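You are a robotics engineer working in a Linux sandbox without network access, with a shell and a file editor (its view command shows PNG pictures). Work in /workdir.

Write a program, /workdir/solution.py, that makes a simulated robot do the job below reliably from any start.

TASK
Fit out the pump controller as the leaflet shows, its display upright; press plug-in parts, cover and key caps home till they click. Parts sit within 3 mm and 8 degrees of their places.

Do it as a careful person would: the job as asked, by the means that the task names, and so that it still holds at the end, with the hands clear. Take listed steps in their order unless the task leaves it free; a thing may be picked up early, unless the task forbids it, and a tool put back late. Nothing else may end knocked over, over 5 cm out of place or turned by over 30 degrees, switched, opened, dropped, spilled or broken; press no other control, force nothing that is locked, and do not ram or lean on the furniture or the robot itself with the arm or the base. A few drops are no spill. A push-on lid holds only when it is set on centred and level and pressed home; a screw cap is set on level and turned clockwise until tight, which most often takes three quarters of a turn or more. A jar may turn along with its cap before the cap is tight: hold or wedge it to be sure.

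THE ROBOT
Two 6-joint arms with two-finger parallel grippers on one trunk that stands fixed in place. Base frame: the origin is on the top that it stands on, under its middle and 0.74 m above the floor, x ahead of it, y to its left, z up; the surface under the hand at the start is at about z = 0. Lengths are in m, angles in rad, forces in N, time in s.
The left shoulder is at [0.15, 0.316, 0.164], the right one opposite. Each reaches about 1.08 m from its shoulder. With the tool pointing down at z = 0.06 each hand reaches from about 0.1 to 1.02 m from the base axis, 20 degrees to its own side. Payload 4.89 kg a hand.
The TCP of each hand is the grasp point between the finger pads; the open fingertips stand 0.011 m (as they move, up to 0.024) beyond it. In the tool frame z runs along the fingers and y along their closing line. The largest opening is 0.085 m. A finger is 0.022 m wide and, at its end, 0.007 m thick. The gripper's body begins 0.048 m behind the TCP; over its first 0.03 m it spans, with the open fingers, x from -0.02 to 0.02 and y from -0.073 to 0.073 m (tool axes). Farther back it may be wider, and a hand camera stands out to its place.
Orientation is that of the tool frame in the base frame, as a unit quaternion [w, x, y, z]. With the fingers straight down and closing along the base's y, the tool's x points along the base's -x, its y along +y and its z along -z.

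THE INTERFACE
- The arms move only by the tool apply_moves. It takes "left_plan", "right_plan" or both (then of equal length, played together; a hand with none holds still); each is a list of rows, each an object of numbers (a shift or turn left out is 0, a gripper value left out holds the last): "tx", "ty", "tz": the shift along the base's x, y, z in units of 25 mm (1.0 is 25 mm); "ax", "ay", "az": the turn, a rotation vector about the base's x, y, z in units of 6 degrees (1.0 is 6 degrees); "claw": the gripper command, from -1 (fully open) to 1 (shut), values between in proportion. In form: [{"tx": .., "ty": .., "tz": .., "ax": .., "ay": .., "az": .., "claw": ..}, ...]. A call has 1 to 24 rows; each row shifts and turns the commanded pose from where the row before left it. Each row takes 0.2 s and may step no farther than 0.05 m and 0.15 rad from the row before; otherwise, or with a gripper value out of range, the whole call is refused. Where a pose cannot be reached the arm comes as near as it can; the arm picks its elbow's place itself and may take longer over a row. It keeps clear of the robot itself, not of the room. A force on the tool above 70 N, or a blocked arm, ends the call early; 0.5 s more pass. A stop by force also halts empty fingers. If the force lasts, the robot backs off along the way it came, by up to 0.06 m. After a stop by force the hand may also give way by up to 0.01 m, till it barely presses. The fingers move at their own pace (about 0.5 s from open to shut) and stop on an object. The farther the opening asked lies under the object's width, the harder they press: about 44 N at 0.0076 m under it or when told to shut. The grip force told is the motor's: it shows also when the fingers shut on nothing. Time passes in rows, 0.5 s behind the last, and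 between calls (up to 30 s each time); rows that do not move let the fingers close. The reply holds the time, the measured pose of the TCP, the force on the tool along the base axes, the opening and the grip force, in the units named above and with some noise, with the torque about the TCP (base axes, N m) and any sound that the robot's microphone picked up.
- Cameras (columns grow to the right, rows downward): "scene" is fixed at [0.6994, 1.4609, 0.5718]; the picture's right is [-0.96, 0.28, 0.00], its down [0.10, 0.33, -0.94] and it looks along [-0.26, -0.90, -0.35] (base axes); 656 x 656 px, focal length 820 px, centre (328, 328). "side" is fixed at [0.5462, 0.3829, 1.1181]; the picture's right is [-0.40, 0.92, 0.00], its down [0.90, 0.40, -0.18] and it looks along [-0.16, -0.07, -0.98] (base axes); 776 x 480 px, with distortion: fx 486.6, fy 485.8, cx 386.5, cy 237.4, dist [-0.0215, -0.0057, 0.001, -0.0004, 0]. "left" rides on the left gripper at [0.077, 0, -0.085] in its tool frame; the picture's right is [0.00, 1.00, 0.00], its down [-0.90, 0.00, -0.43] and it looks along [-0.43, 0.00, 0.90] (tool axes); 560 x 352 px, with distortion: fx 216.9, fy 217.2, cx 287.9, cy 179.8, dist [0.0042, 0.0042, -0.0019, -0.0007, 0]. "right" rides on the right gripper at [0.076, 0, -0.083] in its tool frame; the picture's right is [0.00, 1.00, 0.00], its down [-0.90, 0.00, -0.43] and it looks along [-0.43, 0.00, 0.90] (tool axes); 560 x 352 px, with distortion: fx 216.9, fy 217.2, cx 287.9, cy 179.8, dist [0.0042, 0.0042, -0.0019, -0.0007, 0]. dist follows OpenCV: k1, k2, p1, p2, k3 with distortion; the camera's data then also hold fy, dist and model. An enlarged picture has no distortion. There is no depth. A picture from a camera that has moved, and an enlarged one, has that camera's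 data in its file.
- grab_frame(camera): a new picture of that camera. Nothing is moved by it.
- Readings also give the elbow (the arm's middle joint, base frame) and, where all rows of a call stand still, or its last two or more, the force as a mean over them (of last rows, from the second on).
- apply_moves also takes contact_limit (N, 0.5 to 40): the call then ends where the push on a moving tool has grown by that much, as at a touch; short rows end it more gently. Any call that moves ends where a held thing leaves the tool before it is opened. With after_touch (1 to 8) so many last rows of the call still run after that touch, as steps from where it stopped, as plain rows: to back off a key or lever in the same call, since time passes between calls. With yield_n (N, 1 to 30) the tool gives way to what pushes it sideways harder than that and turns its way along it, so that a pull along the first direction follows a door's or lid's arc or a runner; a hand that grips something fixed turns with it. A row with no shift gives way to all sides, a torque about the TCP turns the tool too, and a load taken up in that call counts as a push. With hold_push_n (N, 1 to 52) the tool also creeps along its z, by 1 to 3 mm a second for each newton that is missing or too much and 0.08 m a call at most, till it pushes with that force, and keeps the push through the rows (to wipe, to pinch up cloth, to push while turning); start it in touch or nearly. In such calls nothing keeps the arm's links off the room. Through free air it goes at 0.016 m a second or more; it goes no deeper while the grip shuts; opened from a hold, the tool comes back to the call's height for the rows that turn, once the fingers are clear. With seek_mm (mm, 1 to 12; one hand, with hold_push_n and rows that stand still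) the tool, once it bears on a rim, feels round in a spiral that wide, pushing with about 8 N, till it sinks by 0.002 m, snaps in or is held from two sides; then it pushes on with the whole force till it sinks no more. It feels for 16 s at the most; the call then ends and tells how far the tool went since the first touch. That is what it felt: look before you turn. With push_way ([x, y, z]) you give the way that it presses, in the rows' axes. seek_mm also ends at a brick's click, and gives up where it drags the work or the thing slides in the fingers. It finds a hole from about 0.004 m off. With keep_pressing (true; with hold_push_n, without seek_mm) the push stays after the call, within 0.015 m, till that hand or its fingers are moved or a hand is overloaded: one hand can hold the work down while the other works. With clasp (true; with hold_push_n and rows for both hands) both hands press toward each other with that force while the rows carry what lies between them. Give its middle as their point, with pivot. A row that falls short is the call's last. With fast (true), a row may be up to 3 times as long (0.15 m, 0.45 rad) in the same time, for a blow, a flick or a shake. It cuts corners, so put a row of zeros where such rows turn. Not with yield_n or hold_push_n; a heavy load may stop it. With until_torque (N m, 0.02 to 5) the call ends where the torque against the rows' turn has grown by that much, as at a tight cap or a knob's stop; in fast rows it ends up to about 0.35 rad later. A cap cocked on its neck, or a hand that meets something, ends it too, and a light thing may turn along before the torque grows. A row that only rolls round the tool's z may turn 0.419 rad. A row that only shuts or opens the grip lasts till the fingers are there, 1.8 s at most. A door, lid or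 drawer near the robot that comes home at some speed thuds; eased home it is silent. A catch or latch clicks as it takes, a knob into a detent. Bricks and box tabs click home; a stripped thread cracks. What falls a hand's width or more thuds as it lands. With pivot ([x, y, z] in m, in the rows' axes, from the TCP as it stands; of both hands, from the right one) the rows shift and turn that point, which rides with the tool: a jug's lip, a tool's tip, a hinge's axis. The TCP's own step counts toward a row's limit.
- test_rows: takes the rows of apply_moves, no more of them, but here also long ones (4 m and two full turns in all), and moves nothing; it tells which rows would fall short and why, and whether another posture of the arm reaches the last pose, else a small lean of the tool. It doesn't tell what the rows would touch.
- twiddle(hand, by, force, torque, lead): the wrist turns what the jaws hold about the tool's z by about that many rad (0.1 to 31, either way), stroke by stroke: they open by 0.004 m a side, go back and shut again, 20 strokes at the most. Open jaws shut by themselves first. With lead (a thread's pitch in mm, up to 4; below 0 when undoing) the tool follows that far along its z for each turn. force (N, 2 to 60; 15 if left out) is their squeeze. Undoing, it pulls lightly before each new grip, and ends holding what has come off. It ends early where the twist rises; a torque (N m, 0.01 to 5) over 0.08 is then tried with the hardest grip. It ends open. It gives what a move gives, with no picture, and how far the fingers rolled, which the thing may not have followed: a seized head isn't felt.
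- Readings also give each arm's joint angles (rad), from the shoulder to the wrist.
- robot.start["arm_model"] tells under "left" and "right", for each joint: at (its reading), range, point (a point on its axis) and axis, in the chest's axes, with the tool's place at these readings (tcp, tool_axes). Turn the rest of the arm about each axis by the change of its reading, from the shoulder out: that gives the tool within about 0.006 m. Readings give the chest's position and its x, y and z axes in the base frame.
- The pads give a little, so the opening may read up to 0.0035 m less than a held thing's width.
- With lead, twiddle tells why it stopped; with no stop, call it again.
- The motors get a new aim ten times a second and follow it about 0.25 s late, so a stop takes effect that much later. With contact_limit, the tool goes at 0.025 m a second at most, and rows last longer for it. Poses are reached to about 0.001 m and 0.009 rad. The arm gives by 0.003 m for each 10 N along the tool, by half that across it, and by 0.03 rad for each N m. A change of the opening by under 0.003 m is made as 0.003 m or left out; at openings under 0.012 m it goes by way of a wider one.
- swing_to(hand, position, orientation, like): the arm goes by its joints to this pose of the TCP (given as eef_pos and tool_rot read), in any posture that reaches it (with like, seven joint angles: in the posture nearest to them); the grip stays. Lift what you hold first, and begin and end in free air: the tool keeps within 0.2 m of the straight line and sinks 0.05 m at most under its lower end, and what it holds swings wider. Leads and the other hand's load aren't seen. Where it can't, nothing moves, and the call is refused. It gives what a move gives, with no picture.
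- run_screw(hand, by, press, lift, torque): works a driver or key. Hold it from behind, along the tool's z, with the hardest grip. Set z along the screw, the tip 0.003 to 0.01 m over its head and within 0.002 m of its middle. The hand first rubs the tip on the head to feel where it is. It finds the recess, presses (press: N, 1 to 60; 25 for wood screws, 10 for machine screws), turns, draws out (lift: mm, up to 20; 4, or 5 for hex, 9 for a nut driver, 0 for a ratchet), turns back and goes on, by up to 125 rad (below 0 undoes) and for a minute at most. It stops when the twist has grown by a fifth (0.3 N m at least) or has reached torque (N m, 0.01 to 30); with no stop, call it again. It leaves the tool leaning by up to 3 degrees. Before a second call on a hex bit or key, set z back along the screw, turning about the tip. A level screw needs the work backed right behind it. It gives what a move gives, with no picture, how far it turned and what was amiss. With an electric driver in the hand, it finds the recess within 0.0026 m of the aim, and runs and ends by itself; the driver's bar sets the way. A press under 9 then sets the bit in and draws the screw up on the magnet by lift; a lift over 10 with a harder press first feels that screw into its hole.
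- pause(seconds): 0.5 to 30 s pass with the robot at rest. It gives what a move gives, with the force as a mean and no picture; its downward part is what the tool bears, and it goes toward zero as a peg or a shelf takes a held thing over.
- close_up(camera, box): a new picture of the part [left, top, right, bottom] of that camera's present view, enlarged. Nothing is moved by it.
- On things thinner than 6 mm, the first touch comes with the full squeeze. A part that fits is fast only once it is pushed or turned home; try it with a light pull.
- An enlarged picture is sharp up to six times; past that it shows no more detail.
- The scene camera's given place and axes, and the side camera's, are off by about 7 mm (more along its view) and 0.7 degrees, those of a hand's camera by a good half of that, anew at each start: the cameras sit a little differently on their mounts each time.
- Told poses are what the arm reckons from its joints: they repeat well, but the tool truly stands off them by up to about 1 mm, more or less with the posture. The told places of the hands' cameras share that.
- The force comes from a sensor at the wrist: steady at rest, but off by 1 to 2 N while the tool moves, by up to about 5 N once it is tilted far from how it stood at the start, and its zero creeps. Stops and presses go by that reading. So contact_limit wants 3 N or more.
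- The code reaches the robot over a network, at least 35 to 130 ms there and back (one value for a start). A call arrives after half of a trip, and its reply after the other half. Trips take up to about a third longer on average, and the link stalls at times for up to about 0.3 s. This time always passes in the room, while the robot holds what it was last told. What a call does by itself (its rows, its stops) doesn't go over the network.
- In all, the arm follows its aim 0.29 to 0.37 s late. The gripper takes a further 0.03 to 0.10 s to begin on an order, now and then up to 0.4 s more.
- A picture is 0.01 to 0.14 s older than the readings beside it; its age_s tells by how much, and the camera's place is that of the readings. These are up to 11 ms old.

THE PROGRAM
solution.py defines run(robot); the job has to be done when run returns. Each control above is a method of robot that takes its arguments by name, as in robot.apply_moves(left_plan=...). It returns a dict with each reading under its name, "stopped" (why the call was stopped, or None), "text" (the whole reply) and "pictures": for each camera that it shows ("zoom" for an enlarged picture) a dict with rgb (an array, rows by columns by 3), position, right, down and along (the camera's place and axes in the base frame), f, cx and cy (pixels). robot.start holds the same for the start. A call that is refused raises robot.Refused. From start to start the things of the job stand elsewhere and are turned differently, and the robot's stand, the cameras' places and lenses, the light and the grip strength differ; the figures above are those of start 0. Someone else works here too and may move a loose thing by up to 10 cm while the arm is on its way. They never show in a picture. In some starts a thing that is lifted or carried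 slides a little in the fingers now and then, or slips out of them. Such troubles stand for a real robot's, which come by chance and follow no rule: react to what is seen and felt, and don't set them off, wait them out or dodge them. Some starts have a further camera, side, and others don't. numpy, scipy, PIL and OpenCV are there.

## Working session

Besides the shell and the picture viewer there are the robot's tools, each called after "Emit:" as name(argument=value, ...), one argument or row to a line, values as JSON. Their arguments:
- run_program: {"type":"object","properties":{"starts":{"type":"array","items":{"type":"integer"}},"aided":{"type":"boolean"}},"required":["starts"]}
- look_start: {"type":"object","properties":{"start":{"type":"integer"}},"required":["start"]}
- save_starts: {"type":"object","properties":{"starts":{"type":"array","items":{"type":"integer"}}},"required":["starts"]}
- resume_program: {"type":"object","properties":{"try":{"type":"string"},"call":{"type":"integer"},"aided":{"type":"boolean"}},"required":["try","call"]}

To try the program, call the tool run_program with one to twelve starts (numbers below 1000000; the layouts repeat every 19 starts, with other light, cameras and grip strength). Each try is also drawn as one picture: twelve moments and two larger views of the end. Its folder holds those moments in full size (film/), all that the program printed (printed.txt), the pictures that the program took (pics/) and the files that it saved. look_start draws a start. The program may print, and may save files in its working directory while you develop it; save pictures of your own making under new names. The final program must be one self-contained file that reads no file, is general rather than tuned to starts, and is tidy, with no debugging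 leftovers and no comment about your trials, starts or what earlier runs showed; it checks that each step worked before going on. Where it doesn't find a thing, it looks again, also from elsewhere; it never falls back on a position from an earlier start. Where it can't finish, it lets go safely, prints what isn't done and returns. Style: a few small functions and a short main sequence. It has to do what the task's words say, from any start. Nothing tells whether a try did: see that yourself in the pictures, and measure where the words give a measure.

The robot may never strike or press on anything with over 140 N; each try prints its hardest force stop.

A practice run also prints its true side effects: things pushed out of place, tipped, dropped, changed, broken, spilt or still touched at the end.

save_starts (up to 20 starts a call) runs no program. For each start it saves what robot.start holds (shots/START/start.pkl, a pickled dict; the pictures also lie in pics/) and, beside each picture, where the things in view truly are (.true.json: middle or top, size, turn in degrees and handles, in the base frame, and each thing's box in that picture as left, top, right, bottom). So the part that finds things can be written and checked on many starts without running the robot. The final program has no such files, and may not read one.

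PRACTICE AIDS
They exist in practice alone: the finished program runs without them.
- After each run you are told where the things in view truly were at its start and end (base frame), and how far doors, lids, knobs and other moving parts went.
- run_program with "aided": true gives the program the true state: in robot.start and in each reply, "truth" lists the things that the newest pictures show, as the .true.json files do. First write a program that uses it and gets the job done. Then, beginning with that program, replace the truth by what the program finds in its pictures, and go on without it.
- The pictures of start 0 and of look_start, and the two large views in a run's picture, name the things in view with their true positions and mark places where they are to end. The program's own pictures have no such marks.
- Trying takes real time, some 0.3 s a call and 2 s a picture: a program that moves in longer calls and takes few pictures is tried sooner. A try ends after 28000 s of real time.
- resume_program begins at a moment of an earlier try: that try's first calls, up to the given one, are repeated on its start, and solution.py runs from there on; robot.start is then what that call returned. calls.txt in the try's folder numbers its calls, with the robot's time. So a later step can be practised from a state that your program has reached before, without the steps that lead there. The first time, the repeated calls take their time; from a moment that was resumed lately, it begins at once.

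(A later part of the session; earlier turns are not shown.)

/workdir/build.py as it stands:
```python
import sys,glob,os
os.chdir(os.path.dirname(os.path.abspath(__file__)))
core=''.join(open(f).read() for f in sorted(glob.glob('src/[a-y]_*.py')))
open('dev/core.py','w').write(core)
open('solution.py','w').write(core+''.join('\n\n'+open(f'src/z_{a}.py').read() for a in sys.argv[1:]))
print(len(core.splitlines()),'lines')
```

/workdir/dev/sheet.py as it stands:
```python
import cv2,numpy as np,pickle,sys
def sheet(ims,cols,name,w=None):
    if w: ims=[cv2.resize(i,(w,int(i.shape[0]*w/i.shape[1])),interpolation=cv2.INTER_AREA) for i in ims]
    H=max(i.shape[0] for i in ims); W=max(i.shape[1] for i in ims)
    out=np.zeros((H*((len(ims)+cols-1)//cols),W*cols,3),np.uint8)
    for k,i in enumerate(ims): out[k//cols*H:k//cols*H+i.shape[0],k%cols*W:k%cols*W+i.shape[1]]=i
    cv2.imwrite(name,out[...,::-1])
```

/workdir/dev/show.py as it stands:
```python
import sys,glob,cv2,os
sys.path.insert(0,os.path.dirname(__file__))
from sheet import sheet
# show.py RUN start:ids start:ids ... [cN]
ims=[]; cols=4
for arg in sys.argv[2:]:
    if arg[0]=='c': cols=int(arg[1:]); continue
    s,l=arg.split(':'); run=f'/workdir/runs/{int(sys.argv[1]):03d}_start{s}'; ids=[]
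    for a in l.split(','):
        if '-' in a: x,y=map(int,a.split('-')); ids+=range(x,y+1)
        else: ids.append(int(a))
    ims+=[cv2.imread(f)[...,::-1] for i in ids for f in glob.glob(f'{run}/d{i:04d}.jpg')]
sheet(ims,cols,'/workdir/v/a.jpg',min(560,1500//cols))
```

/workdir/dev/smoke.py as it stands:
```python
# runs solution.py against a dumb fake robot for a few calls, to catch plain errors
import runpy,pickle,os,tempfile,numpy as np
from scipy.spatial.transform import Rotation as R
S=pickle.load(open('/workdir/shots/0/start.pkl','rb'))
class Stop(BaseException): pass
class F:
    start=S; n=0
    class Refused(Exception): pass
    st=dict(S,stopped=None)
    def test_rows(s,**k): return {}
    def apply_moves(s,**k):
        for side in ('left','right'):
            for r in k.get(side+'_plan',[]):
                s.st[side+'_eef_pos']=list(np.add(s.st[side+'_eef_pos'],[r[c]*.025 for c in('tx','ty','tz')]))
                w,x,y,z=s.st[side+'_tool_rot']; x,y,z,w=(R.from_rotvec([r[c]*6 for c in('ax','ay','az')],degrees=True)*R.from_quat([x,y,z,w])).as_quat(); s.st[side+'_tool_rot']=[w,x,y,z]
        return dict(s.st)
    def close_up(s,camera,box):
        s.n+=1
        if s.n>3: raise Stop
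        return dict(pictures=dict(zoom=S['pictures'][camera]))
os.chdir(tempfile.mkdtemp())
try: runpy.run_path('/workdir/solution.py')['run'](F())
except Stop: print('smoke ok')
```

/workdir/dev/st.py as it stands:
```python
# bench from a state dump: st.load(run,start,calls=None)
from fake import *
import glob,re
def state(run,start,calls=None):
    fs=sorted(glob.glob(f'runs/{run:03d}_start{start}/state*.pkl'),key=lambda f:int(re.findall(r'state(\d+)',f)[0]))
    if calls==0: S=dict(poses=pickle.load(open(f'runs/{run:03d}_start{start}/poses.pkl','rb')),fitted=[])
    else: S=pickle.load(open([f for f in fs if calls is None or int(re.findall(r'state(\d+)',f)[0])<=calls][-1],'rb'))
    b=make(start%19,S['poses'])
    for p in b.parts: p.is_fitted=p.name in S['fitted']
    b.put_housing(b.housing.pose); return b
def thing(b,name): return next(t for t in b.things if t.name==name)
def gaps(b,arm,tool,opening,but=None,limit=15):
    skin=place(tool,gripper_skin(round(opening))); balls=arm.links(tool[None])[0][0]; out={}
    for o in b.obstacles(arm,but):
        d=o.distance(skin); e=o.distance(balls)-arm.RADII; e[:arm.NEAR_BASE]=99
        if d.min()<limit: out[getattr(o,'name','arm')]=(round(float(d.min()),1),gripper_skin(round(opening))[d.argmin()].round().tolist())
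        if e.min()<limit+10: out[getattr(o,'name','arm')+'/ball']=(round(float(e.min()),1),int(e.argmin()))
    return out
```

```bash
cd /workdir && cut -c1-230 runs/032_start127/log.txt
```

```text
[1389|8] locate white key cap left True ['#1', '#2'] [0.9, 0.97] (-14.2,81.1,6.0) +x off=0.0 yaw=-131.1 moved [1.3, -0.6, -0.0] [0.0, -0.0, 0.5]
[1389|8] seating_plan white key cap left False 0.0s
[1389|10] carrying_plan white key cap left True 4.9s
[1409|19] MISHAP in take the fingers missed it
[1409|19] take white key cap left #3 a=0.91 seen [0.5, 0.7, 0.0] [0.0, -0.0, -1.0] width 30.7/26/31 tool (-36.5,85.4,26.2) -z off=43.8 yaw=-42.0 held None
[1415|23] wide #4 left (370.1,195.4,300.2) -z off=0.2 yaw=24.0
[1415|24] identify #5 OK [('yellow key cap', 0.89)] (304.4,287.3,6.0) +x off=0.0 yaw=45.7 0.5s
[1415|25] identify #6 OK [('red key cap', 0.99)] (185.0,265.1,6.0) +x off=0.0 yaw=137.1 0.5s
[1415|26] identify #7 no [('white key cap', 0.59)] (323.6,298.1,-0.0) +z off=0.0 yaw=-172.4 0.5s
[1415|27] identify #8 no [('white key cap', 0.28)] (110.6,579.5,6.0) +x off=0.0 yaw=-136.1 0.3s
[1415|28] identify #9 no [('white key cap', 0.49)] (505.7,-142.5,6.0) +x off=0.0 yaw=113.7 0.3s
[1415|29] identify #10 no [('white key cap', 0.4)] (486.7,-99.1,6.0) +x off=0.0 yaw=-66.3 0.4s
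[1422|32] wide #11 left (370.3,195.9,299.9) -z off=0.2 yaw=114.0
[1422|33] identify #12 OK [('white key cap', 0.96)] (-6.0,78.7,6.0) +x off=0.0 yaw=-144.3 0.5s
[1437|41] locate white key cap left True ['#13', '#14'] [0.94, 0.83] (-5.1,79.0,6.0) +x off=0.0 yaw=-144.0 moved [0.9, 0.2, -0.0] [0.0, -0.0, 0.3]
[1437|41] seating_plan white key cap left False 0.0s
[1437|43] carrying_plan white key cap left True 5.1s
[1464|53] take white key cap left #15 a=0.94 seen [0.6, 0.2, 0.0] [0.0, -0.0, -0.1] width 25.5/26/38 tool (-21.6,84.1,51.4) -z off=34.8 yaw=-53.9 held [1.6, 0.0, 0.2] [0.1, 0.0, 0.2]
[1477|58] hold True #16 a=0.91 slid [0.3, 0.1, 0.1] [0.0, -0.0, -0.0] w=25.5
[1482|61]   send {'contact_limit': 3} stopped:  the force on the tool changed by as much as  heard: None F [0.6, -0.2, 4.0] part in housing (211.0,89.3,4.9) +x off=0.2 yaw=165.1 []
[1484|63] put white key cap (284.3,-17.5,4.9) +x off=0.2 yaw=30.0
[1499|71] locate white key cap left True ['#17', '#18'] [0.96, 0.97] (284.9,-16.9,6.0) +x off=0.0 yaw=29.7 moved [0.6, 0.6, 1.1] [0.2, -0.0, -0.3]
[1499|71] seating_plan white key cap left False 0.0s
[1519|83] take white key cap left #19 a=0.96 seen [-0.8, 0.3, 0.1] [-0.0, 0.0, -0.7] width 12.0/12/24 tool (304.0,-3.9,53.9) -z off=34.9 yaw=28.8 held [0.7, 0.0, -0.5] [0.1, -0.1, -0.1]
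[1527|87] hold True #20 a=0.93 slid [-1.2, -0.0, -0.6] [0.1, 0.0, 0.1] w=12.0
[1533|90]   send {'contact_limit': 3} stopped:  the force on the tool changed by as much as  heard: None F [1.3, 0.1, 6.5] part in housing (173.5,80.5,-0.3) +z off=0.3 yaw=75.0 []
[1535|92] put white key cap (304.5,15.2,-0.3) +z off=0.3 yaw=-60.1
[1544|99] locate white key cap left True ['#21', '#22'] [0.93, 0.93] (304.3,15.9,0.0) +z off=0.0 yaw=-60.0 moved [-0.3, 0.7, 0.3] [-0.2, -0.2, 0.1]
[1557|110] take white key cap left #23 a=0.90 seen [0.2, -0.4, 0.0] [0.0, 0.0, -0.0] width 12.5/12/24 tool (304.2,15.9,68.8) -z off=0.2 yaw=135.0 held [-0.4, -0.0, -0.0] [0.2, -0.1, -0.0]
[1561|113] hold True #24 a=0.89 slid [0.2, -0.1, 0.1] [0.0, 0.0, 0.0] w=12.5
[1561|114] housing #25 [-0.4, 0.1, 0.0] [0.0, 0.0, -0.1]
[1565|117]   send {'contact_limit': 5} stopped: the force on the tool changed by as much as w heard: None F [1.0, -1.4, 0.6] part in housing (56.2,-34.1,57.4) +z off=0.2 yaw=165.0 []
[1569|118]   send {'hold_push_n': 33, 'seek_mm': 3} stopped:  it sank and bears again, or is held from two heard: snap F [-0.4, -1.0, 2.9] part in housing (56.6,-33.5,43.8) +z off=0.0 yaw=165.0 [[0.0005, -0.0004, -0.0009]]
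[1571|121] housing #26 [0.2, -0.4, 0.0] [0.0, 0.0, -0.0]
[1571|122] proud #27 0.684847315028172 a=0.86 
[1571|122] DONE white key cap cpu 30
```

```bash
cd /workdir && python3 build.py dev && (timeout 560 python3 dev/plan2.py 13 2 8 9 1 r1 r2 > v/p1.txt 2>&1 &) ; timeout 560 python3 dev/plan2.py r3 r4 r5 m1 m2 m3 > v/p2.txt 2>&1; cat v/p1.txt v/p2.txt
```

```text
1555 lines
13  U'S LUS US US LUS LUS US US US(29s) S S LUS(16s) L'US LUS LUS 97s
2  US US US US LUS US LUS US US(26s) S S LUS hLUS(37s) U'S U'S 101s
8  US US LUS LUS LUS U'S LUS LUS S S S LUS LUS LUS L'US 76s
9  US LUS US US US US LUS US US(27s) S S LUS L'US LUS LUS 82s
1  LUS LUS LUS US US LUS L'US LUS S S S LUS S US US 55s
r3 L15 US LUS US US US US US US S S S LUS LUS LUS LUS 49s
r4 L13 US US US US US LUS US US S S S LUS LUS LUS(12s) LUS 55s
r5 L12 US US LUS U'S US US US hLUS(20s) S S S LUS(11s) LUS US US(15s) 74s
    1 [389. -51.] -120 m1  U'S L'US US LUS LU'S LUS LUS LUS S S S US LUS LUS US 66s
    2 [ 340. -149.] -45 m2  U'S US LUS(24s) LUS(24s) LUS(21s) LUS(34s) LUS(21s) US S S S LUS(24s) US(10s) US(11s) US(11s) 213s
    3 [441. 157.] -135 m3  L'US US LUS LUS US LUS LUS US S S S US U'S US LUS(12s) 61s
```

```bash
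cd /workdir && python3 build.py dev && python3 dev/smoke.py
```

```text
1555 lines
end 0.0 14 1
smoke ok
```

Emit:
run_program(
  starts=[133,134,135,136,137,138,144,146,154,141,142,153],
)

```text
start 133: the program ran to its end; ended at 1897 s after 1324 calls; force stops 0; side effects: none; picture: runs/033_start133/film.png
truly, at the start (base frame, m): white capacitor middle [0.253, 0.381, 0.028], turned -47.0 degrees; green terminal plug middle [0.769, 0.397, 0.007], turned 135.0 degrees; orange terminal plug middle [0.466, 0.133, 0.007], turned 178.0 degrees; grey terminal plug middle [0.435, 0.084, 0.007], turned -76.0 degrees; black relay middle [0.521, 0.174, 0.007], turned -114.0 degrees; purple flow module middle [0.264, 0.261, 0.006], turned -29.0 degrees; blue relay middle [0.342, 0.036, 0.007], turned 111.0 degrees; red fuse middle [0.299, 0.34, 0.006], turned 97.0 degrees; yellow fuse middle [0.524, 0.54, 0.006], turned -71.0 degrees; display module middle [0.179, 0.245, 0.017], turned 109.0 degrees; controller cover middle [0.413, -0.12, 0.027], turned -37.0 degrees; red key cap middle [0.061, 0.172, 0.006], turned 121.0 degrees; yellow key cap middle [0.118, -0.066, 0.006], turned -21.0 degrees; white key cap middle [0.321, 0.259, 0.006], turned 138.0 degrees; black key cap middle [0.346, 0.095, 0.006], turned 175.0 degrees; controller leaflet middle [0.678, 0.118, 0.133], turned -132.0 degrees
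truly, at the end (base frame, m): white capacitor middle [0.407, 0.23, 0.048], turned 14.0 degrees; green terminal plug middle [0.478, 0.256, 0.036], turned 46.0 degrees; orange terminal plug middle [0.454, 0.279, 0.036], turned 45.0 degrees; grey terminal plug middle [0.432, 0.301, 0.036], turned 45.0 degrees; black relay middle [0.454, 0.233, 0.038], turned -134.0 degrees; purple flow module middle [0.431, 0.255, 0.035], turned 45.0 degrees; blue relay middle [0.409, 0.277, 0.035], turned -135.0 degrees; red fuse middle [0.435, 0.203, 0.034], turned -135.0 degrees; yellow fuse middle [0.381, 0.259, 0.033], turned 46.0 degrees; display module middle [0.388, 0.176, 0.038], turned -135.0 degrees; controller cover middle [0.407, 0.23, 0.055], turned -134.0 degrees; red key cap middle [0.368, 0.239, 0.057], turned 107.0 degrees; yellow key cap middle [0.355, 0.226, 0.057], turned 19.0 degrees; white key cap middle [0.343, 0.213, 0.057], turned 38.0 degrees; black key cap middle [0.33, 0.2, 0.057], turned -26.0 degrees; controller housing middle [0.412, 0.235, 0.03], turned -134.0 degrees
black relay: stopped in row 5 (left hand): the held thing left the tool; the commanded pose is now the measured one
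display: stopped in row 6 (left hand): the held thing left the tool; the commanded pose is now the measured one
red key cap: stopped in row 1 (left hand): the held thing left the tool; the commanded pose is now the measured one
end 1897.4 1324 286

start 134: the program ran to its end; ended at 1962 s after 1414 calls; force stops 0; side effects: none; picture: runs/033_start134/film.png
truly, at the start (base frame, m): white capacitor middle [0.246, 0.19, 0.028], turned 131.0 degrees; green terminal plug middle [0.397, 0.367, 0.007], turned 19.0 degrees; orange terminal plug middle [0.556, 0.171, 0.007], turned 130.0 degrees; grey terminal plug middle [0.215, 0.254, 0.007], turned 110.0 degrees; black relay middle [0.592, 0.203, 0.007], turned -7.0 degrees; purple flow module middle [0.495, 0.503, 0.006], turned -34.0 degrees; blue relay middle [0.266, 0.352, 0.007], turned 81.0 degrees; red fuse middle [0.37, 0.452, 0.006], turned -41.0 degrees; yellow fuse middle [0.618, 0.281, 0.006], turned -98.0 degrees; display module middle [0.496, 0.129, 0.017], turned 138.0 degrees; controller cover middle [0.313, -0.109, 0.027], turned -127.0 degrees; red key cap middle [0.155, 0.26, 0.006], turned 146.0 degrees; yellow key cap middle [0.395, 0.072, 0.006], turned -167.0 degrees; white key cap middle [0.174, 0.0, 0.017], turned 94.0 degrees; black key cap middle [0.124, 0.292, 0.006], turned -145.0 degrees; black parts holder middle [0.566, 0.389, 0.007], turned -135.0 degrees
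truly, at the end (base frame, m): white capacitor middle [0.407, 0.23, 0.048], turned 140.0 degrees; green terminal plug middle [0.478, 0.256, 0.036], turned 45.0 degrees; orange terminal plug middle [0.454, 0.279, 0.036], turned 46.0 degrees; grey terminal plug middle [0.432, 0.3, 0.036], turned -134.0 degrees; black relay middle [0.453, 0.234, 0.038], turned -134.0 degrees; purple flow module middle [0.431, 0.255, 0.035], turned -135.0 degrees; blue relay middle [0.409, 0.277, 0.035], turned 45.0 degrees; red fuse middle [0.434, 0.203, 0.034], turned 46.0 degrees; yellow fuse middle [0.38, 0.259, 0.034], turned 46.0 degrees; display module middle [0.387, 0.176, 0.038], turned -134.0 degrees; controller cover middle [0.407, 0.23, 0.055], turned -134.0 degrees; red key cap middle [0.368, 0.239, 0.057], turned -64.0 degrees; yellow key cap middle [0.355, 0.226, 0.057], turned -85.0 degrees; white key cap middle [0.342, 0.213, 0.057], turned -175.0 degrees; black key cap middle [0.33, 0.201, 0.057], turned -91.0 degrees; controller housing middle [0.412, 0.236, 0.03], turned -134.0 degrees
black relay: stopped in row 6 (left hand): the held thing left the tool; the commanded pose is now the measured one
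black relay: stopped in row 4 (left hand): the held thing left the tool; the commanded pose is now the measured one
cover: stopped in row 5 (left hand): the held thing left the tool; the commanded pose is now the measured one
black key cap: stopped in row 20 (left hand): the held thing left the tool; the commanded pose is now the measured one
end 1962.4 1414 264

start 135: the program ran to its end; ended at 1696 s after 1133 calls; force stops 0; side effects: none; picture: runs/033_start135/film.png
truly, at the start (base frame, m): white capacitor middle [0.172, -0.304, 0.028], turned -40.0 degrees; green terminal plug middle [0.2, 0.013, 0.007], turned -108.0 degrees; orange terminal plug middle [0.211, -0.159, 0.007], turned -130.0 degrees; grey terminal plug middle [0.54, -0.09, 0.007], turned -55.0 degrees; black relay middle [0.485, -0.194, 0.007], turned -103.0 degrees; purple flow module middle [0.489, -0.373, 0.006], turned 177.0 degrees; blue relay middle [0.375, 0.077, 0.007], turned -1.0 degrees; red fuse middle [0.543, -0.163, 0.006], turned -85.0 degrees; yellow fuse middle [0.211, -0.215, 0.006], turned -57.0 degrees; display module middle [0.504, -0.272, 0.017], turned 134.0 degrees; controller cover middle [0.618, -0.462, 0.027], turned -15.0 degrees; red key cap middle [0.458, -0.41, 0.006], turned -105.0 degrees; yellow key cap middle [0.213, -0.36, 0.006], turned 114.0 degrees; white key cap middle [0.267, -0.318, 0.006], turned -125.0 degrees; black key cap middle [0.249, -0.413, 0.006], turned -167.0 degrees; black parts holder middle [0.375, -0.075, 0.007], turned -90.0 degrees
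truly, at the end (base frame, m): green terminal plug middle [0.407, -0.231, 0.036], turned 91.0 degrees; orange terminal plug middle [0.374, -0.232, 0.036], turned 90.0 degrees; grey terminal plug middle [0.343, -0.232, 0.036], turned -89.0 degrees; black relay middle [0.406, -0.264, 0.038], turned -90.0 degrees; purple flow module middle [0.375, -0.265, 0.035], turned -90.0 degrees; blue relay middle [0.344, -0.265, 0.035], turned 90.0 degrees; red fuse middle [0.414, -0.3, 0.034], turned -89.0 degrees; yellow fuse middle [0.336, -0.298, 0.034], turned -89.0 degrees; display module middle [0.399, -0.352, 0.038], turned -89.0 degrees; controller cover middle [0.375, -0.3, 0.055], turned -89.0 degrees; red key cap middle [0.341, -0.321, 0.057], turned 28.0 degrees; yellow key cap middle [0.341, -0.339, 0.057], turned -41.0 degrees; white key cap middle [0.341, -0.357, 0.057], turned -13.0 degrees; black key cap middle [0.342, -0.375, 0.057], turned 3.0 degrees; controller housing middle [0.375, -0.292, 0.03], turned -89.0 degrees; grey parts holder middle [0.335, -0.535, 0.007], turned -90.0 degrees
end 1695.7 1133 220

start 136: the program ran to its end; ended at 1597 s after 1084 calls; force stops 0; side effects: none; picture: runs/033_start136/film.png
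truly, at the start (base frame, m): white capacitor middle [0.055, 0.152, 0.028], turned -162.0 degrees; green terminal plug middle [0.424, 0.458, 0.007], turned -74.0 degrees; orange terminal plug middle [0.457, 0.129, 0.007], turned 134.0 degrees; grey terminal plug middle [0.699, 0.314, 0.007], turned -75.0 degrees; black relay middle [0.284, 0.357, 0.007], turned 158.0 degrees; purple flow module middle [0.582, 0.244, 0.006], turned -144.0 degrees; blue relay middle [0.648, 0.276, 0.007], turned -175.0 degrees; red fuse middle [0.501, 0.105, 0.006], turned -141.0 degrees; yellow fuse middle [0.66, 0.492, 0.006], turned 175.0 degrees; display module middle [0.165, 0.136, 0.018], turned -39.0 degrees; controller cover middle [0.394, -0.127, 0.027], turned 19.0 degrees; red key cap middle [0.244, -0.084, 0.006], turned 89.0 degrees; yellow key cap middle [0.359, 0.298, 0.006], turned 142.0 degrees; white key cap middle [0.266, -0.036, 0.006], turned 71.0 degrees; black key cap middle [0.295, 0.283, 0.006], turned -97.0 degrees; black parts holder middle [0.566, 0.389, 0.007], turned -135.0 degrees
truly, at the end (base frame, m): white capacitor middle [0.407, 0.23, 0.048], turned -117.0 degrees; green terminal plug middle [0.479, 0.255, 0.036], turned 45.0 degrees; orange terminal plug middle [0.455, 0.278, 0.036], turned -135.0 degrees; grey terminal plug middle [0.433, 0.3, 0.036], turned 45.0 degrees; black relay middle [0.454, 0.233, 0.038], turned -135.0 degrees; purple flow module middle [0.432, 0.255, 0.035], turned 45.0 degrees; blue relay middle [0.41, 0.276, 0.035], turned 46.0 degrees; red fuse middle [0.435, 0.202, 0.034], turned 45.0 degrees; yellow fuse middle [0.381, 0.259, 0.034], turned 45.0 degrees; display module middle [0.388, 0.176, 0.038], turned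 -135.0 degrees; controller cover middle [0.407, 0.23, 0.055], turned -135.0 degrees; red key cap middle [0.368, 0.239, 0.057], turned 20.0 degrees; yellow key cap middle [0.356, 0.226, 0.057], turned 36.0 degrees; white key cap middle [0.343, 0.213, 0.057], turned 32.0 degrees; black key cap middle [0.33, 0.2, 0.057], turned -14.0 degrees; controller housing middle [0.412, 0.235, 0.03], turned -135.0 degrees
end 1596.8 1084 166

start 137: the program ran to its end; ended at 1745 s after 1254 calls; force stops 0; side effects: none; picture: runs/033_start137/film.png
truly, at the start (base frame, m): white capacitor middle [0.441, 0.07, 0.028], turned -50.0 degrees; green terminal plug middle [0.682, 0.259, 0.007], turned 52.0 degrees; orange terminal plug middle [0.591, 0.59, 0.007], turned -140.0 degrees; grey terminal plug middle [0.345, 0.374, 0.007], turned 124.0 degrees; black relay middle [0.531, 0.179, 0.007], turned -113.0 degrees; purple flow module middle [0.761, 0.359, 0.006], turned 174.0 degrees; blue relay middle [0.518, 0.098, 0.007], turned 9.0 degrees; red fuse middle [0.403, 0.549, 0.006], turned -2.0 degrees; yellow fuse middle [0.371, 0.42, 0.006], turned 116.0 degrees; display module middle [0.154, 0.254, 0.017], turned -57.0 degrees; controller cover middle [0.352, -0.12, 0.027], turned -124.0 degrees; red key cap middle [0.297, 0.311, 0.006], turned -4.0 degrees; yellow key cap middle [0.396, 0.039, 0.006], turned 15.0 degrees; white key cap middle [0.162, 0.191, 0.006], turned 43.0 degrees; black key cap middle [0.032, 0.175, 0.006], turned 67.0 degrees; black parts holder middle [0.566, 0.389, 0.007], turned -135.0 degrees
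truly, at the end (base frame, m): white capacitor middle [0.407, 0.23, 0.048], turned -35.0 degrees; green terminal plug middle [0.478, 0.255, 0.036], turned 46.0 degrees; orange terminal plug middle [0.454, 0.278, 0.036], turned -135.0 degrees; grey terminal plug middle [0.432, 0.3, 0.036], turned 45.0 degrees; black relay middle [0.453, 0.233, 0.038], turned -134.0 degrees; purple flow module middle [0.431, 0.255, 0.035], turned -135.0 degrees; blue relay middle [0.409, 0.276, 0.035], turned 46.0 degrees; red fuse middle [0.434, 0.202, 0.034], turned 45.0 degrees; yellow fuse middle [0.38, 0.259, 0.033], turned -135.0 degrees; display module middle [0.387, 0.176, 0.038], turned -135.0 degrees; controller cover middle [0.407, 0.23, 0.055], turned -134.0 degrees; red key cap middle [0.368, 0.239, 0.057], turned 55.0 degrees; yellow key cap middle [0.355, 0.226, 0.057], turned 94.0 degrees; white key cap middle [0.342, 0.213, 0.057], turned 34.0 degrees; black key cap middle [0.33, 0.2, 0.057], turned 139.0 degrees; controller housing middle [0.412, 0.235, 0.03], turned -134.0 degrees
orange plug: stopped in row 17 (left hand): the held thing left the tool; the commanded pose is now the measured one
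blue relay: it does not lie as expected
flow module: stopped in row 15 (left hand): the held thing left the tool; the commanded pose is now the measured one
black key cap: stopped in row 15 (left hand): the held thing left the tool; the commanded pose is now the measured one
white key cap: stopped in row 24 (left hand): the held thing left the tool; the commanded pose is now the measured one
end 1744.7 1254 224

start 138: the program ran to its end; ended at 1611 s after 1167 calls; force stops 0; side effects: none; picture: runs/033_start138/film.png
truly, at the start (base frame, m): white capacitor middle [0.307, 0.365, 0.028], turned 9.0 degrees; green terminal plug middle [0.561, 0.249, 0.007], turned 119.0 degrees; orange terminal plug middle [0.37, 0.414, 0.007], turned -150.0 degrees; grey terminal plug middle [0.479, 0.477, 0.007], turned 170.0 degrees; black relay middle [0.696, 0.42, 0.007], turned -56.0 degrees; purple flow module middle [0.689, 0.354, 0.006], turned -8.0 degrees; blue relay middle [0.514, 0.143, 0.007], turned 169.0 degrees; red fuse middle [0.574, 0.191, 0.006], turned -3.0 degrees; yellow fuse middle [0.683, 0.287, 0.006], turned -17.0 degrees; display module middle [0.456, -0.083, 0.017], turned 75.0 degrees; controller cover middle [0.297, -0.034, 0.027], turned -135.0 degrees; red key cap middle [0.123, 0.192, 0.006], turned 55.0 degrees; yellow key cap middle [0.455, 0.091, 0.006], turned -177.0 degrees; white key cap middle [0.405, 0.024, 0.006], turned 61.0 degrees; black key cap middle [0.155, 0.164, 0.006], turned 27.0 degrees; controller leaflet middle [0.697, 0.104, 0.133], turned -137.0 degrees
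truly, at the end (base frame, m): white capacitor middle [0.407, 0.23, 0.048], turned -28.0 degrees; green terminal plug middle [0.478, 0.255, 0.036], turned 46.0 degrees; orange terminal plug middle [0.455, 0.278, 0.036], turned -135.0 degrees; grey terminal plug middle [0.433, 0.3, 0.036], turned -135.0 degrees; black relay middle [0.454, 0.233, 0.038], turned 46.0 degrees; purple flow module middle [0.432, 0.255, 0.035], turned 45.0 degrees; blue relay middle [0.41, 0.276, 0.035], turned 45.0 degrees; red fuse middle [0.435, 0.202, 0.034], turned -134.0 degrees; yellow fuse middle [0.381, 0.259, 0.033], turned 45.0 degrees; display module middle [0.388, 0.176, 0.038], turned -135.0 degrees; controller cover middle [0.407, 0.23, 0.055], turned -135.0 degrees; red key cap middle [0.368, 0.239, 0.057], turned -40.0 degrees; yellow key cap middle [0.356, 0.226, 0.057], turned 64.0 degrees; white key cap middle [0.343, 0.213, 0.057], turned -4.0 degrees; black key cap middle [0.33, 0.2, 0.057], turned -56.0 degrees; controller housing middle [0.412, 0.235, 0.03], turned -135.0 degrees
red fuse: the fingers missed it
end 1610.8 1167 176

start 144: the program ran to its end; ended at 1474 s after 1066 calls; force stops 0; side effects: none; picture: runs/033_start144/film.png
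truly, at the start (base frame, m): white capacitor middle [0.242, 0.237, 0.028], turned 112.0 degrees; green terminal plug middle [0.535, 0.553, 0.007], turned 38.0 degrees; orange terminal plug middle [0.377, 0.364, 0.007], turned -122.0 degrees; grey terminal plug middle [0.443, 0.075, 0.007], turned -40.0 degrees; black relay middle [0.714, 0.374, 0.007], turned -76.0 degrees; purple flow module middle [0.58, 0.235, 0.006], turned -107.0 degrees; blue relay middle [0.57, 0.179, 0.007], turned 66.0 degrees; red fuse middle [0.595, 0.546, 0.006], turned 59.0 degrees; yellow fuse middle [0.467, 0.434, 0.006], turned 78.0 degrees; display module middle [0.475, 0.116, 0.017], turned 113.0 degrees; controller cover middle [0.353, -0.08, 0.027], turned 128.0 degrees; red key cap middle [0.125, 0.169, 0.006], turned -101.0 degrees; yellow key cap middle [0.341, 0.072, 0.006], turned -27.0 degrees; white key cap middle [0.151, 0.264, 0.006], turned 24.0 degrees; black key cap middle [0.388, 0.041, 0.006], turned -132.0 degrees; black parts holder middle [0.566, 0.389, 0.007], turned -135.0 degrees
truly, at the end (base frame, m): white capacitor middle [0.407, 0.23, 0.048], turned 105.0 degrees; green terminal plug middle [0.478, 0.255, 0.036], turned -135.0 degrees; orange terminal plug middle [0.454, 0.278, 0.036], turned 46.0 degrees; grey terminal plug middle [0.432, 0.3, 0.036], turned 45.0 degrees; black relay middle [0.453, 0.233, 0.038], turned 46.0 degrees; purple flow module middle [0.431, 0.255, 0.035], turned 46.0 degrees; blue relay middle [0.409, 0.276, 0.035], turned 45.0 degrees; red fuse middle [0.434, 0.203, 0.033], turned -135.0 degrees; yellow fuse middle [0.38, 0.259, 0.033], turned 45.0 degrees; display module middle [0.387, 0.176, 0.038], turned -135.0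 degrees; controller cover middle [0.406, 0.23, 0.055], turned -135.0 degrees; red key cap middle [0.368, 0.239, 0.057], turned 29.0 degrees; yellow key cap middle [0.355, 0.226, 0.057], turned 13.0 degrees; white key cap middle [0.342, 0.213, 0.057], turned 29.0 degrees; black key cap middle [0.33, 0.2, 0.057], turned -128.0 degrees; controller housing middle [0.412, 0.235, 0.03], turned -135.0 degrees
end 1474.2 1066 150

start 146: the program ran to its end; ended at 2040 s after 1378 calls; force stops 0; side effects: none; picture: runs/033_start146/film.png
truly, at the start (base frame, m): white capacitor middle [0.071, 0.089, 0.028], turned -172.0 degrees; green terminal plug middle [0.35, 0.438, 0.007], turned -168.0 degrees; orange terminal plug middle [0.654, 0.28, 0.007], turned 77.0 degrees; grey terminal plug middle [0.525, 0.142, 0.007], turned -20.0 degrees; black relay middle [0.29, 0.35, 0.007], turned -52.0 degrees; purple flow module middle [0.403, 0.016, 0.006], turned 136.0 degrees; blue relay middle [0.587, 0.522, 0.007], turned -65.0 degrees; red fuse middle [0.206, 0.336, 0.006], turned 89.0 degrees; yellow fuse middle [0.387, 0.399, 0.006], turned 117.0 degrees; display module middle [0.229, 0.245, 0.017], turned -57.0 degrees; controller cover middle [0.294, -0.087, 0.027], turned 148.0 degrees; red key cap middle [0.176, 0.274, 0.006], turned -43.0 degrees; yellow key cap middle [0.314, 0.296, 0.006], turned -134.0 degrees; white key cap middle [-0.023, 0.071, 0.006], turned 49.0 degrees; black key cap middle [0.122, -0.127, 0.006], turned -79.0 degrees; controller housing middle [0.377, 0.2, 0.03], turned -135.0 degrees
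truly, at the end (base frame, m): white capacitor middle [0.371, 0.194, 0.048], turned 152.0 degrees; green terminal plug middle [0.442, 0.22, 0.036], turned -134.0 degrees; orange terminal plug middle [0.418, 0.243, 0.036], turned 46.0 degrees; grey terminal plug middle [0.396, 0.265, 0.036], turned 46.0 degrees; black relay middle [0.417, 0.198, 0.038], turned 46.0 degrees; purple flow module middle [0.395, 0.22, 0.035], turned 46.0 degrees; blue relay middle [0.373, 0.241, 0.035], turned 46.0 degrees; red fuse middle [0.399, 0.167, 0.034], turned -134.0 degrees; yellow fuse middle [0.344, 0.223, 0.034], turned 47.0 degrees; display module middle [0.352, 0.14, 0.038], turned -134.0 degrees; controller cover middle [0.371, 0.194, 0.055], turned -134.0 degrees; red key cap middle [0.332, 0.203, 0.057], turned 15.0 degrees; yellow key cap middle [0.319, 0.19, 0.057], turned -175.0 degrees; white key cap middle [0.307, 0.177, 0.057], turned -72.0 degrees; black key cap middle [0.294, 0.164, 0.057], turned 107.0 degrees; controller housing middle [0.376, 0.2, 0.03], turned -134.0 degrees
cover: stopped in row 2 (left hand): the held thing left the tool; the commanded pose is now the measured one
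cover: it has slipped out
black key cap: stopped in row 16 (left hand): the held thing left the tool; the commanded pose is now the measured one
end 2040.4 1378 401

start 154: the program ran to its end; ended at 1831 s after 1239 calls; force stops 0; side effects: none; picture: runs/033_start154/film.png
truly, at the start (base frame, m): white capacitor middle [0.172, -0.304, 0.028], turned -40.0 degrees; green terminal plug middle [0.2, 0.013, 0.007], turned -108.0 degrees; orange terminal plug middle [0.211, -0.159, 0.007], turned -130.0 degrees; grey terminal plug middle [0.54, -0.09, 0.007], turned -55.0 degrees; black relay middle [0.485, -0.194, 0.007], turned -103.0 degrees; purple flow module middle [0.488, -0.373, 0.006], turned 177.0 degrees; blue relay middle [0.375, 0.077, 0.007], turned -1.0 degrees; red fuse middle [0.543, -0.163, 0.006], turned -85.0 degrees; yellow fuse middle [0.211, -0.215, 0.006], turned -57.0 degrees; display module middle [0.504, -0.272, 0.017], turned 134.0 degrees; controller cover middle [0.618, -0.462, 0.027], turned -15.0 degrees; red key cap middle [0.458, -0.41, 0.006], turned -105.0 degrees; yellow key cap middle [0.213, -0.36, 0.006], turned 114.0 degrees; white key cap middle [0.267, -0.318, 0.006], turned -125.0 degrees; black key cap middle [0.249, -0.413, 0.006], turned -167.0 degrees; black parts holder middle [0.375, -0.075, 0.007], turned -90.0 degrees
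truly, at the end (base frame, m): white capacitor middle [0.374, -0.301, 0.048], turned -64.0 degrees; green terminal plug middle [0.407, -0.232, 0.036], turned 90.0 degrees; orange terminal plug middle [0.374, -0.233, 0.036], turned 90.0 degrees; grey terminal plug middle [0.343, -0.233, 0.036], turned 89.0 degrees; black relay middle [0.406, -0.265, 0.038], turned -90.0 degrees; purple flow module middle [0.375, -0.266, 0.035], turned -90.0 degrees; blue relay middle [0.343, -0.266, 0.035], turned 90.0 degrees; red fuse middle [0.414, -0.3, 0.034], turned -90.0 degrees; yellow fuse middle [0.335, -0.299, 0.034], turned -90.0 degrees; display module middle [0.399, -0.352, 0.038], turned -90.0 degrees; controller cover middle [0.375, -0.301, 0.055], turned -90.0 degrees; red key cap middle [0.341, -0.322, 0.057], turned -167.0 degrees; yellow key cap middle [0.341, -0.34, 0.057], turned -53.0 degrees; white key cap middle [0.341, -0.358, 0.057], turned -24.0 degrees; black key cap middle [0.341, -0.376, 0.057], turned 58.0 degrees; controller housing middle [0.374, -0.293, 0.03], turned -90.0 degrees
end 1830.7 1239 235

start 141: the program ran to its end; ended at 1670 s after 1175 calls; force stops 0; side effects: none; picture: runs/033_start141/film.png
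truly, at the start (base frame, m): white capacitor middle [0.218, -0.118, 0.028], turned -9.0 degrees; green terminal plug middle [0.537, 0.203, 0.007], turned 125.0 degrees; orange terminal plug middle [0.696, 0.446, 0.007], turned 160.0 degrees; grey terminal plug middle [0.404, 0.546, 0.007], turned 162.0 degrees; black relay middle [0.586, 0.253, 0.007], turned 40.0 degrees; purple flow module middle [0.547, 0.13, 0.006], turned -62.0 degrees; blue relay middle [0.59, 0.489, 0.007], turned -60.0 degrees; red fuse middle [0.647, 0.288, 0.006], turned 61.0 degrees; yellow fuse middle [0.257, 0.299, 0.006], turned -64.0 degrees; display module middle [0.486, 0.158, 0.017], turned -103.0 degrees; controller cover middle [0.364, -0.07, 0.027], turned 129.0 degrees; red key cap middle [0.087, 0.06, 0.006], turned -114.0 degrees; yellow key cap middle [0.451, 0.057, 0.006], turned -35.0 degrees; white key cap middle [0.329, 0.1, 0.006], turned -7.0 degrees; black key cap middle [0.128, -0.029, 0.006], turned 53.0 degrees; black parts holder middle [0.566, 0.389, 0.007], turned -135.0 degrees
truly, at the end (base frame, m): white capacitor middle [0.406, 0.231, 0.048], turned 30.0 degrees; green terminal plug middle [0.478, 0.255, 0.036], turned 45.0 degrees; orange terminal plug middle [0.455, 0.279, 0.036], turned 44.0 degrees; grey terminal plug middle [0.433, 0.301, 0.036], turned -134.0 degrees; black relay middle [0.453, 0.233, 0.038], turned 45.0 degrees; purple flow module middle [0.431, 0.255, 0.035], turned 45.0 degrees; blue relay middle [0.41, 0.277, 0.035], turned 45.0 degrees; red fuse middle [0.434, 0.203, 0.034], turned 44.0 degrees; yellow fuse middle [0.38, 0.259, 0.034], turned -135.0 degrees; display module middle [0.387, 0.177, 0.038], turned -135.0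 degrees; controller cover middle [0.407, 0.231, 0.055], turned -135.0 degrees; red key cap middle [0.368, 0.24, 0.057], turned -41.0 degrees; yellow key cap middle [0.355, 0.227, 0.057], turned -2.0 degrees; white key cap middle [0.342, 0.214, 0.057], turned 21.0 degrees; black key cap middle [0.329, 0.202, 0.057], turned 174.0 degrees; controller housing middle [0.412, 0.236, 0.03], turned -135.0 degrees
end 1669.5 1175 202

start 142: the program ran to its end; ended at 1712 s after 1165 calls; force stops 0; side effects: none; picture: runs/033_start142/film.png
truly, at the start (base frame, m): white capacitor middle [0.113, 0.253, 0.028], turned -175.0 degrees; green terminal plug middle [0.35, 0.397, 0.007], turned -112.0 degrees; orange terminal plug middle [0.555, 0.146, 0.007], turned 114.0 degrees; grey terminal plug middle [0.632, 0.494, 0.007], turned -12.0 degrees; black relay middle [0.42, 0.411, 0.007], turned -146.0 degrees; purple flow module middle [0.496, 0.564, 0.006], turned 44.0 degrees; blue relay middle [0.477, 0.461, 0.007], turned -80.0 degrees; red fuse middle [0.697, 0.478, 0.006], turned -74.0 degrees; yellow fuse middle [0.601, 0.175, 0.006], turned -110.0 degrees; display module middle [0.122, 0.169, 0.017], turned 175.0 degrees; controller cover middle [0.393, -0.126, 0.027], turned 131.0 degrees; red key cap middle [0.568, 0.251, 0.006], turned -38.0 degrees; yellow key cap middle [0.316, 0.303, 0.006], turned -19.0 degrees; white key cap middle [0.28, 0.192, 0.006], turned -173.0 degrees; black key cap middle [0.143, -0.103, 0.006], turned 41.0 degrees; black parts holder middle [0.566, 0.389, 0.007], turned -135.0 degrees
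truly, at the end (base frame, m): white capacitor middle [0.407, 0.23, 0.048], turned -112.0 degrees; green terminal plug middle [0.479, 0.254, 0.036], turned -135.0 degrees; orange terminal plug middle [0.455, 0.278, 0.036], turned 45.0 degrees; grey terminal plug middle [0.433, 0.3, 0.036], turned 45.0 degrees; black relay middle [0.454, 0.232, 0.038], turned 45.0 degrees; purple flow module middle [0.432, 0.254, 0.035], turned -135.0 degrees; blue relay middle [0.41, 0.277, 0.035], turned 45.0 degrees; red fuse middle [0.435, 0.202, 0.034], turned 45.0 degrees; yellow fuse middle [0.381, 0.259, 0.034], turned 45.0 degrees; display module middle [0.387, 0.176, 0.038], turned -135.0 degrees; controller cover middle [0.407, 0.23, 0.055], turned -135.0 degrees; red key cap middle [0.368, 0.239, 0.057], turned 116.0 degrees; yellow key cap middle [0.356, 0.226, 0.057], turned 94.0 degrees; white key cap middle [0.343, 0.214, 0.057], turned -1.0 degrees; black key cap middle [0.33, 0.201, 0.057], turned -48.0 degrees; controller housing middle [0.413, 0.235, 0.03], turned -135.0 degrees
cover: stopped in row 8 (left hand): the held thing left the tool; the commanded pose is now the measured one
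end 1712.0 1165 199

start 153: the program ran to its end; ended at 1979 s after 1419 calls; force stops 0; side effects: none; picture: runs/033_start153/film.png
truly, at the start (base frame, m): white capacitor middle [0.246, 0.19, 0.028], turned 131.0 degrees; green terminal plug middle [0.397, 0.367, 0.007], turned 19.0 degrees; orange terminal plug middle [0.556, 0.171, 0.007], turned 130.0 degrees; grey terminal plug middle [0.215, 0.254, 0.007], turned 110.0 degrees; black relay middle [0.592, 0.203, 0.007], turned -7.0 degrees; purple flow module middle [0.495, 0.503, 0.006], turned -34.0 degrees; blue relay middle [0.266, 0.352, 0.007], turned 81.0 degrees; red fuse middle [0.37, 0.452, 0.006], turned -41.0 degrees; yellow fuse middle [0.618, 0.281, 0.006], turned -98.0 degrees; display module middle [0.496, 0.129, 0.017], turned 138.0 degrees; controller cover middle [0.313, -0.109, 0.027], turned -127.0 degrees; red key cap middle [0.155, 0.26, 0.006], turned 146.0 degrees; yellow key cap middle [0.395, 0.072, 0.006], turned -167.0 degrees; white key cap middle [0.174, 0.0, 0.017], turned 94.0 degrees; black key cap middle [0.124, 0.292, 0.006], turned -145.0 degrees; controller leaflet middle [0.655, 0.056, 0.133], turned -134.0 degrees
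truly, at the end (base frame, m): white capacitor middle [0.406, 0.23, 0.048], turned 147.0 degrees; green terminal plug middle [0.477, 0.255, 0.036], turned 45.0 degrees; orange terminal plug middle [0.454, 0.278, 0.036], turned 46.0 degrees; grey terminal plug middle [0.432, 0.3, 0.036], turned 45.0 degrees; black relay middle [0.453, 0.233, 0.038], turned 46.0 degrees; purple flow module middle [0.431, 0.255, 0.035], turned -135.0 degrees; blue relay middle [0.409, 0.276, 0.035], turned 45.0 degrees; red fuse middle [0.434, 0.203, 0.034], turned 45.0 degrees; yellow fuse middle [0.38, 0.259, 0.034], turned -134.0 degrees; display module middle [0.387, 0.176, 0.038], turned -135.0 degrees; controller cover middle [0.406, 0.23, 0.055], turned -134.0 degrees; red key cap middle [0.367, 0.239, 0.057], turned -92.0 degrees; yellow key cap middle [0.355, 0.226, 0.057], turned -75.0 degrees; white key cap middle [0.342, 0.213, 0.057], turned -161.0 degrees; black key cap middle [0.33, 0.2, 0.057], turned -102.0 degrees; controller housing middle [0.412, 0.235, 0.03], turned -134.0 degrees
yellow fuse: it does not lie as expected
yellow fuse: stopped in row 10 (left hand): the held thing left the tool; the commanded pose is now the measured one
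red fuse: stopped in row 3 (left hand): the held thing left the tool; the commanded pose is now the measured one
black key cap: stopped in row 10 (left hand): the held thing left the tool; the commanded pose is now the measured one
end 1979.1 1419 273
```

```bash
cd /workdir; grep -n "capacitor" runs/033_start135/log.txt | grep -v identify | cut -c1-200; grep -n -A12 "take capacitor" runs/033_start135/log.txt | cut -c1-200 | tail -12; grep -n "seated\|proud" runs/033_start133/log.txt | cut -c1-100; ls runs/033_start133/film | head -30; cat dev/check.py
```

```text
171:[907|650] locate capacitor right True ['#130', '#131'] [0.97, 0.9] (171.9,-304.1,0.0) +z off=0.0 yaw=-59.3 moved [0.7, 0.2, -0.0] [0.0, -0.0, 0.6]
172:[907|650] seating_plan capacitor right False 1.2s
173:[907|652] carrying_plan capacitor right True 25.2s
174:[949|661] take capacitor right #132 a=0.91 seen [0.1, -0.0, 0.0] [-0.0, -0.0, -0.0] width 28.0/28/40 tool (178.2,-301.1,68.2) -z off=20.0 yaw=-149.3 held [0.6, 0.1, -0.7] [-0.1, 0.0, 0.0]
177:[961|670] put capacitor (214.8,-109.0,-0.0) +z off=0.0 yaw=-59.9
178:[969|677] locate capacitor right True ['#134', '#135'] [0.96, 0.96] (214.9,-108.9,0.0) +z off=0.0 yaw=15.0 moved [0.1, 0.1, 0.0] [-0.0, -0.0, 74.9]
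179:[982|688] take capacitor right #136 a=0.90 seen [-0.0, 0.2, 0.0] [-0.0, -0.0, -0.0] width 28.0/28/40 tool (214.6,-108.8,87.2) -z off=0.3 yaw=-135.0 held [-0.5, -0.1, 0.1] [0.1, -0.3, 0.1]
186:[1014|703] DONE capacitor cpu 131
180-[987|692] hold True #137 a=0.95 slid [0.7, -0.1, 0.3] [-0.0, 0.0, 0.0] w=28.0
181-[987|693] housing #138 [0.0, -0.0, 0.0] [0.0, 0.0, -0.1]
182-[1010|697]   send {'hold_push_n': 10, 'seek_mm': 3} stopped: None heard: None F [-1.1, 1.8, 6.9] part in housing (-0.5,-0.4,19.0) +z off=0.4 yaw=59.8 [[-0.0005, 0.0003, -0.0004]]
183-[1010|698] hold True #139 a=0.85 slid [0.1, 0.0, 0.0] [0.0, -0.0, -0.0] w=27.6
184-[1014|702] housing #140 [-0.6, 0.7, 0.0] [0.0, 0.0, 0.0]
185-[1014|703] proud #141 -0.7081678093858983 a=0.92 
186-[1014|703] DONE capacitor cpu 131
187-[1022|710] locate display right True ['#142', '#143'] [0.97, 1.0] (504.7,-272.1,0.0) +z off=0.0 yaw=-136.3 moved [0.3, 0.3, 0.0] [0.0, -0.0, 0.1]
188-[1035|721] take display right #144 a=1.00 seen [-0.0, -0.2, -0.0] [0.0, 0.0, 0.1] width 30.0/30/42 tool (506.9,-271.5,70.0) -z off=0.3 yaw=133.8 held [0.7, 0.0, 1.2] [-0.1, 0.3, 0.0]
189-[1041|725] hold True #145 a=0.99 slid [-0.0, 0.1, 0.0] [0.0, 0.0, 0.0] w=30.0
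190-[1041|726] housing #146 [-0.1, 0.1, 0.0] [0.0, 0.0, 0.0]
191-[1046|729]   send {'contact_limit': 5} stopped:  the force on the tool changed by as much as  heard: None F [0.9, -0.8, -1.7] part in housing (51.9,25.0,26.6) +z off=0.1 yaw=90.0 []
65:[283|214] proud #56 -1.0258727490655666 a=0.98 
87:[407|301] proud #71 -0.24527332259619072 a=1.00 
109:[531|387] proud #86 -0.04019931691361833 a=0.46 
131:[650|473] proud #101 -0.0352212241502059 a=1.00 
153:[762|558] proud #116 -0.5400348608964016 a=1.00 
174:[886|639] proud #130 -0.26563991638849416 a=1.00 
189:[961|697] proud #141 0.06797771457818413 a=1.00 
204:[1045|756] proud #152 -0.7721638963433719 a=1.00 
220:[1144|816] proud #164 -0.9714528964054026 a=0.90 
271:[1339|942] proud #209 0.09105169368388388 a=0.89 
280:[1387|973] proud #216 -0.37936646053566037 a=0.67 
302:[1506|1058] proud #231 1.2512348113371203 a=0.69 
323:[1637|1144] proud #246 0.23897495297617155 a=0.81 
345:[1763|1230] proud #261 0.29117279832343 a=0.98 
368:[1894|1321] proud #279 0.7020873638108185 a=0.90 
00_0s.png
01_55s.png
02_105s.png
03_168s.png
04_267s.png
05_412s.png
06_668s.png
07_825s.png
08_1019s.png
09_1269s.png
10_1567s.png
11_1897s.png
# summary of a run: mishaps and stops by start
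import sys,glob,re,collections
for d in sorted(glob.glob(f'/workdir/runs/{int(sys.argv[1]):03d}_start*'),key=lambda d:int(d.split('start')[1])):
    L=open(d+'/printed.txt').read().splitlines()
    c=collections.Counter(re.sub(r'stopped in row \d+ \((\w+) hand\): ',r'',l).split(';')[0] for l in L)
    print(d.split('_')[1],'|',' | '.join((f'{n}x ' if n>1 else '')+l for l,n in c.items()))
```

```bash
cd /workdir && python3 dev/show.py 33 135:146,141 133:116,152,209,279 c3
```

```text
(no output)
```

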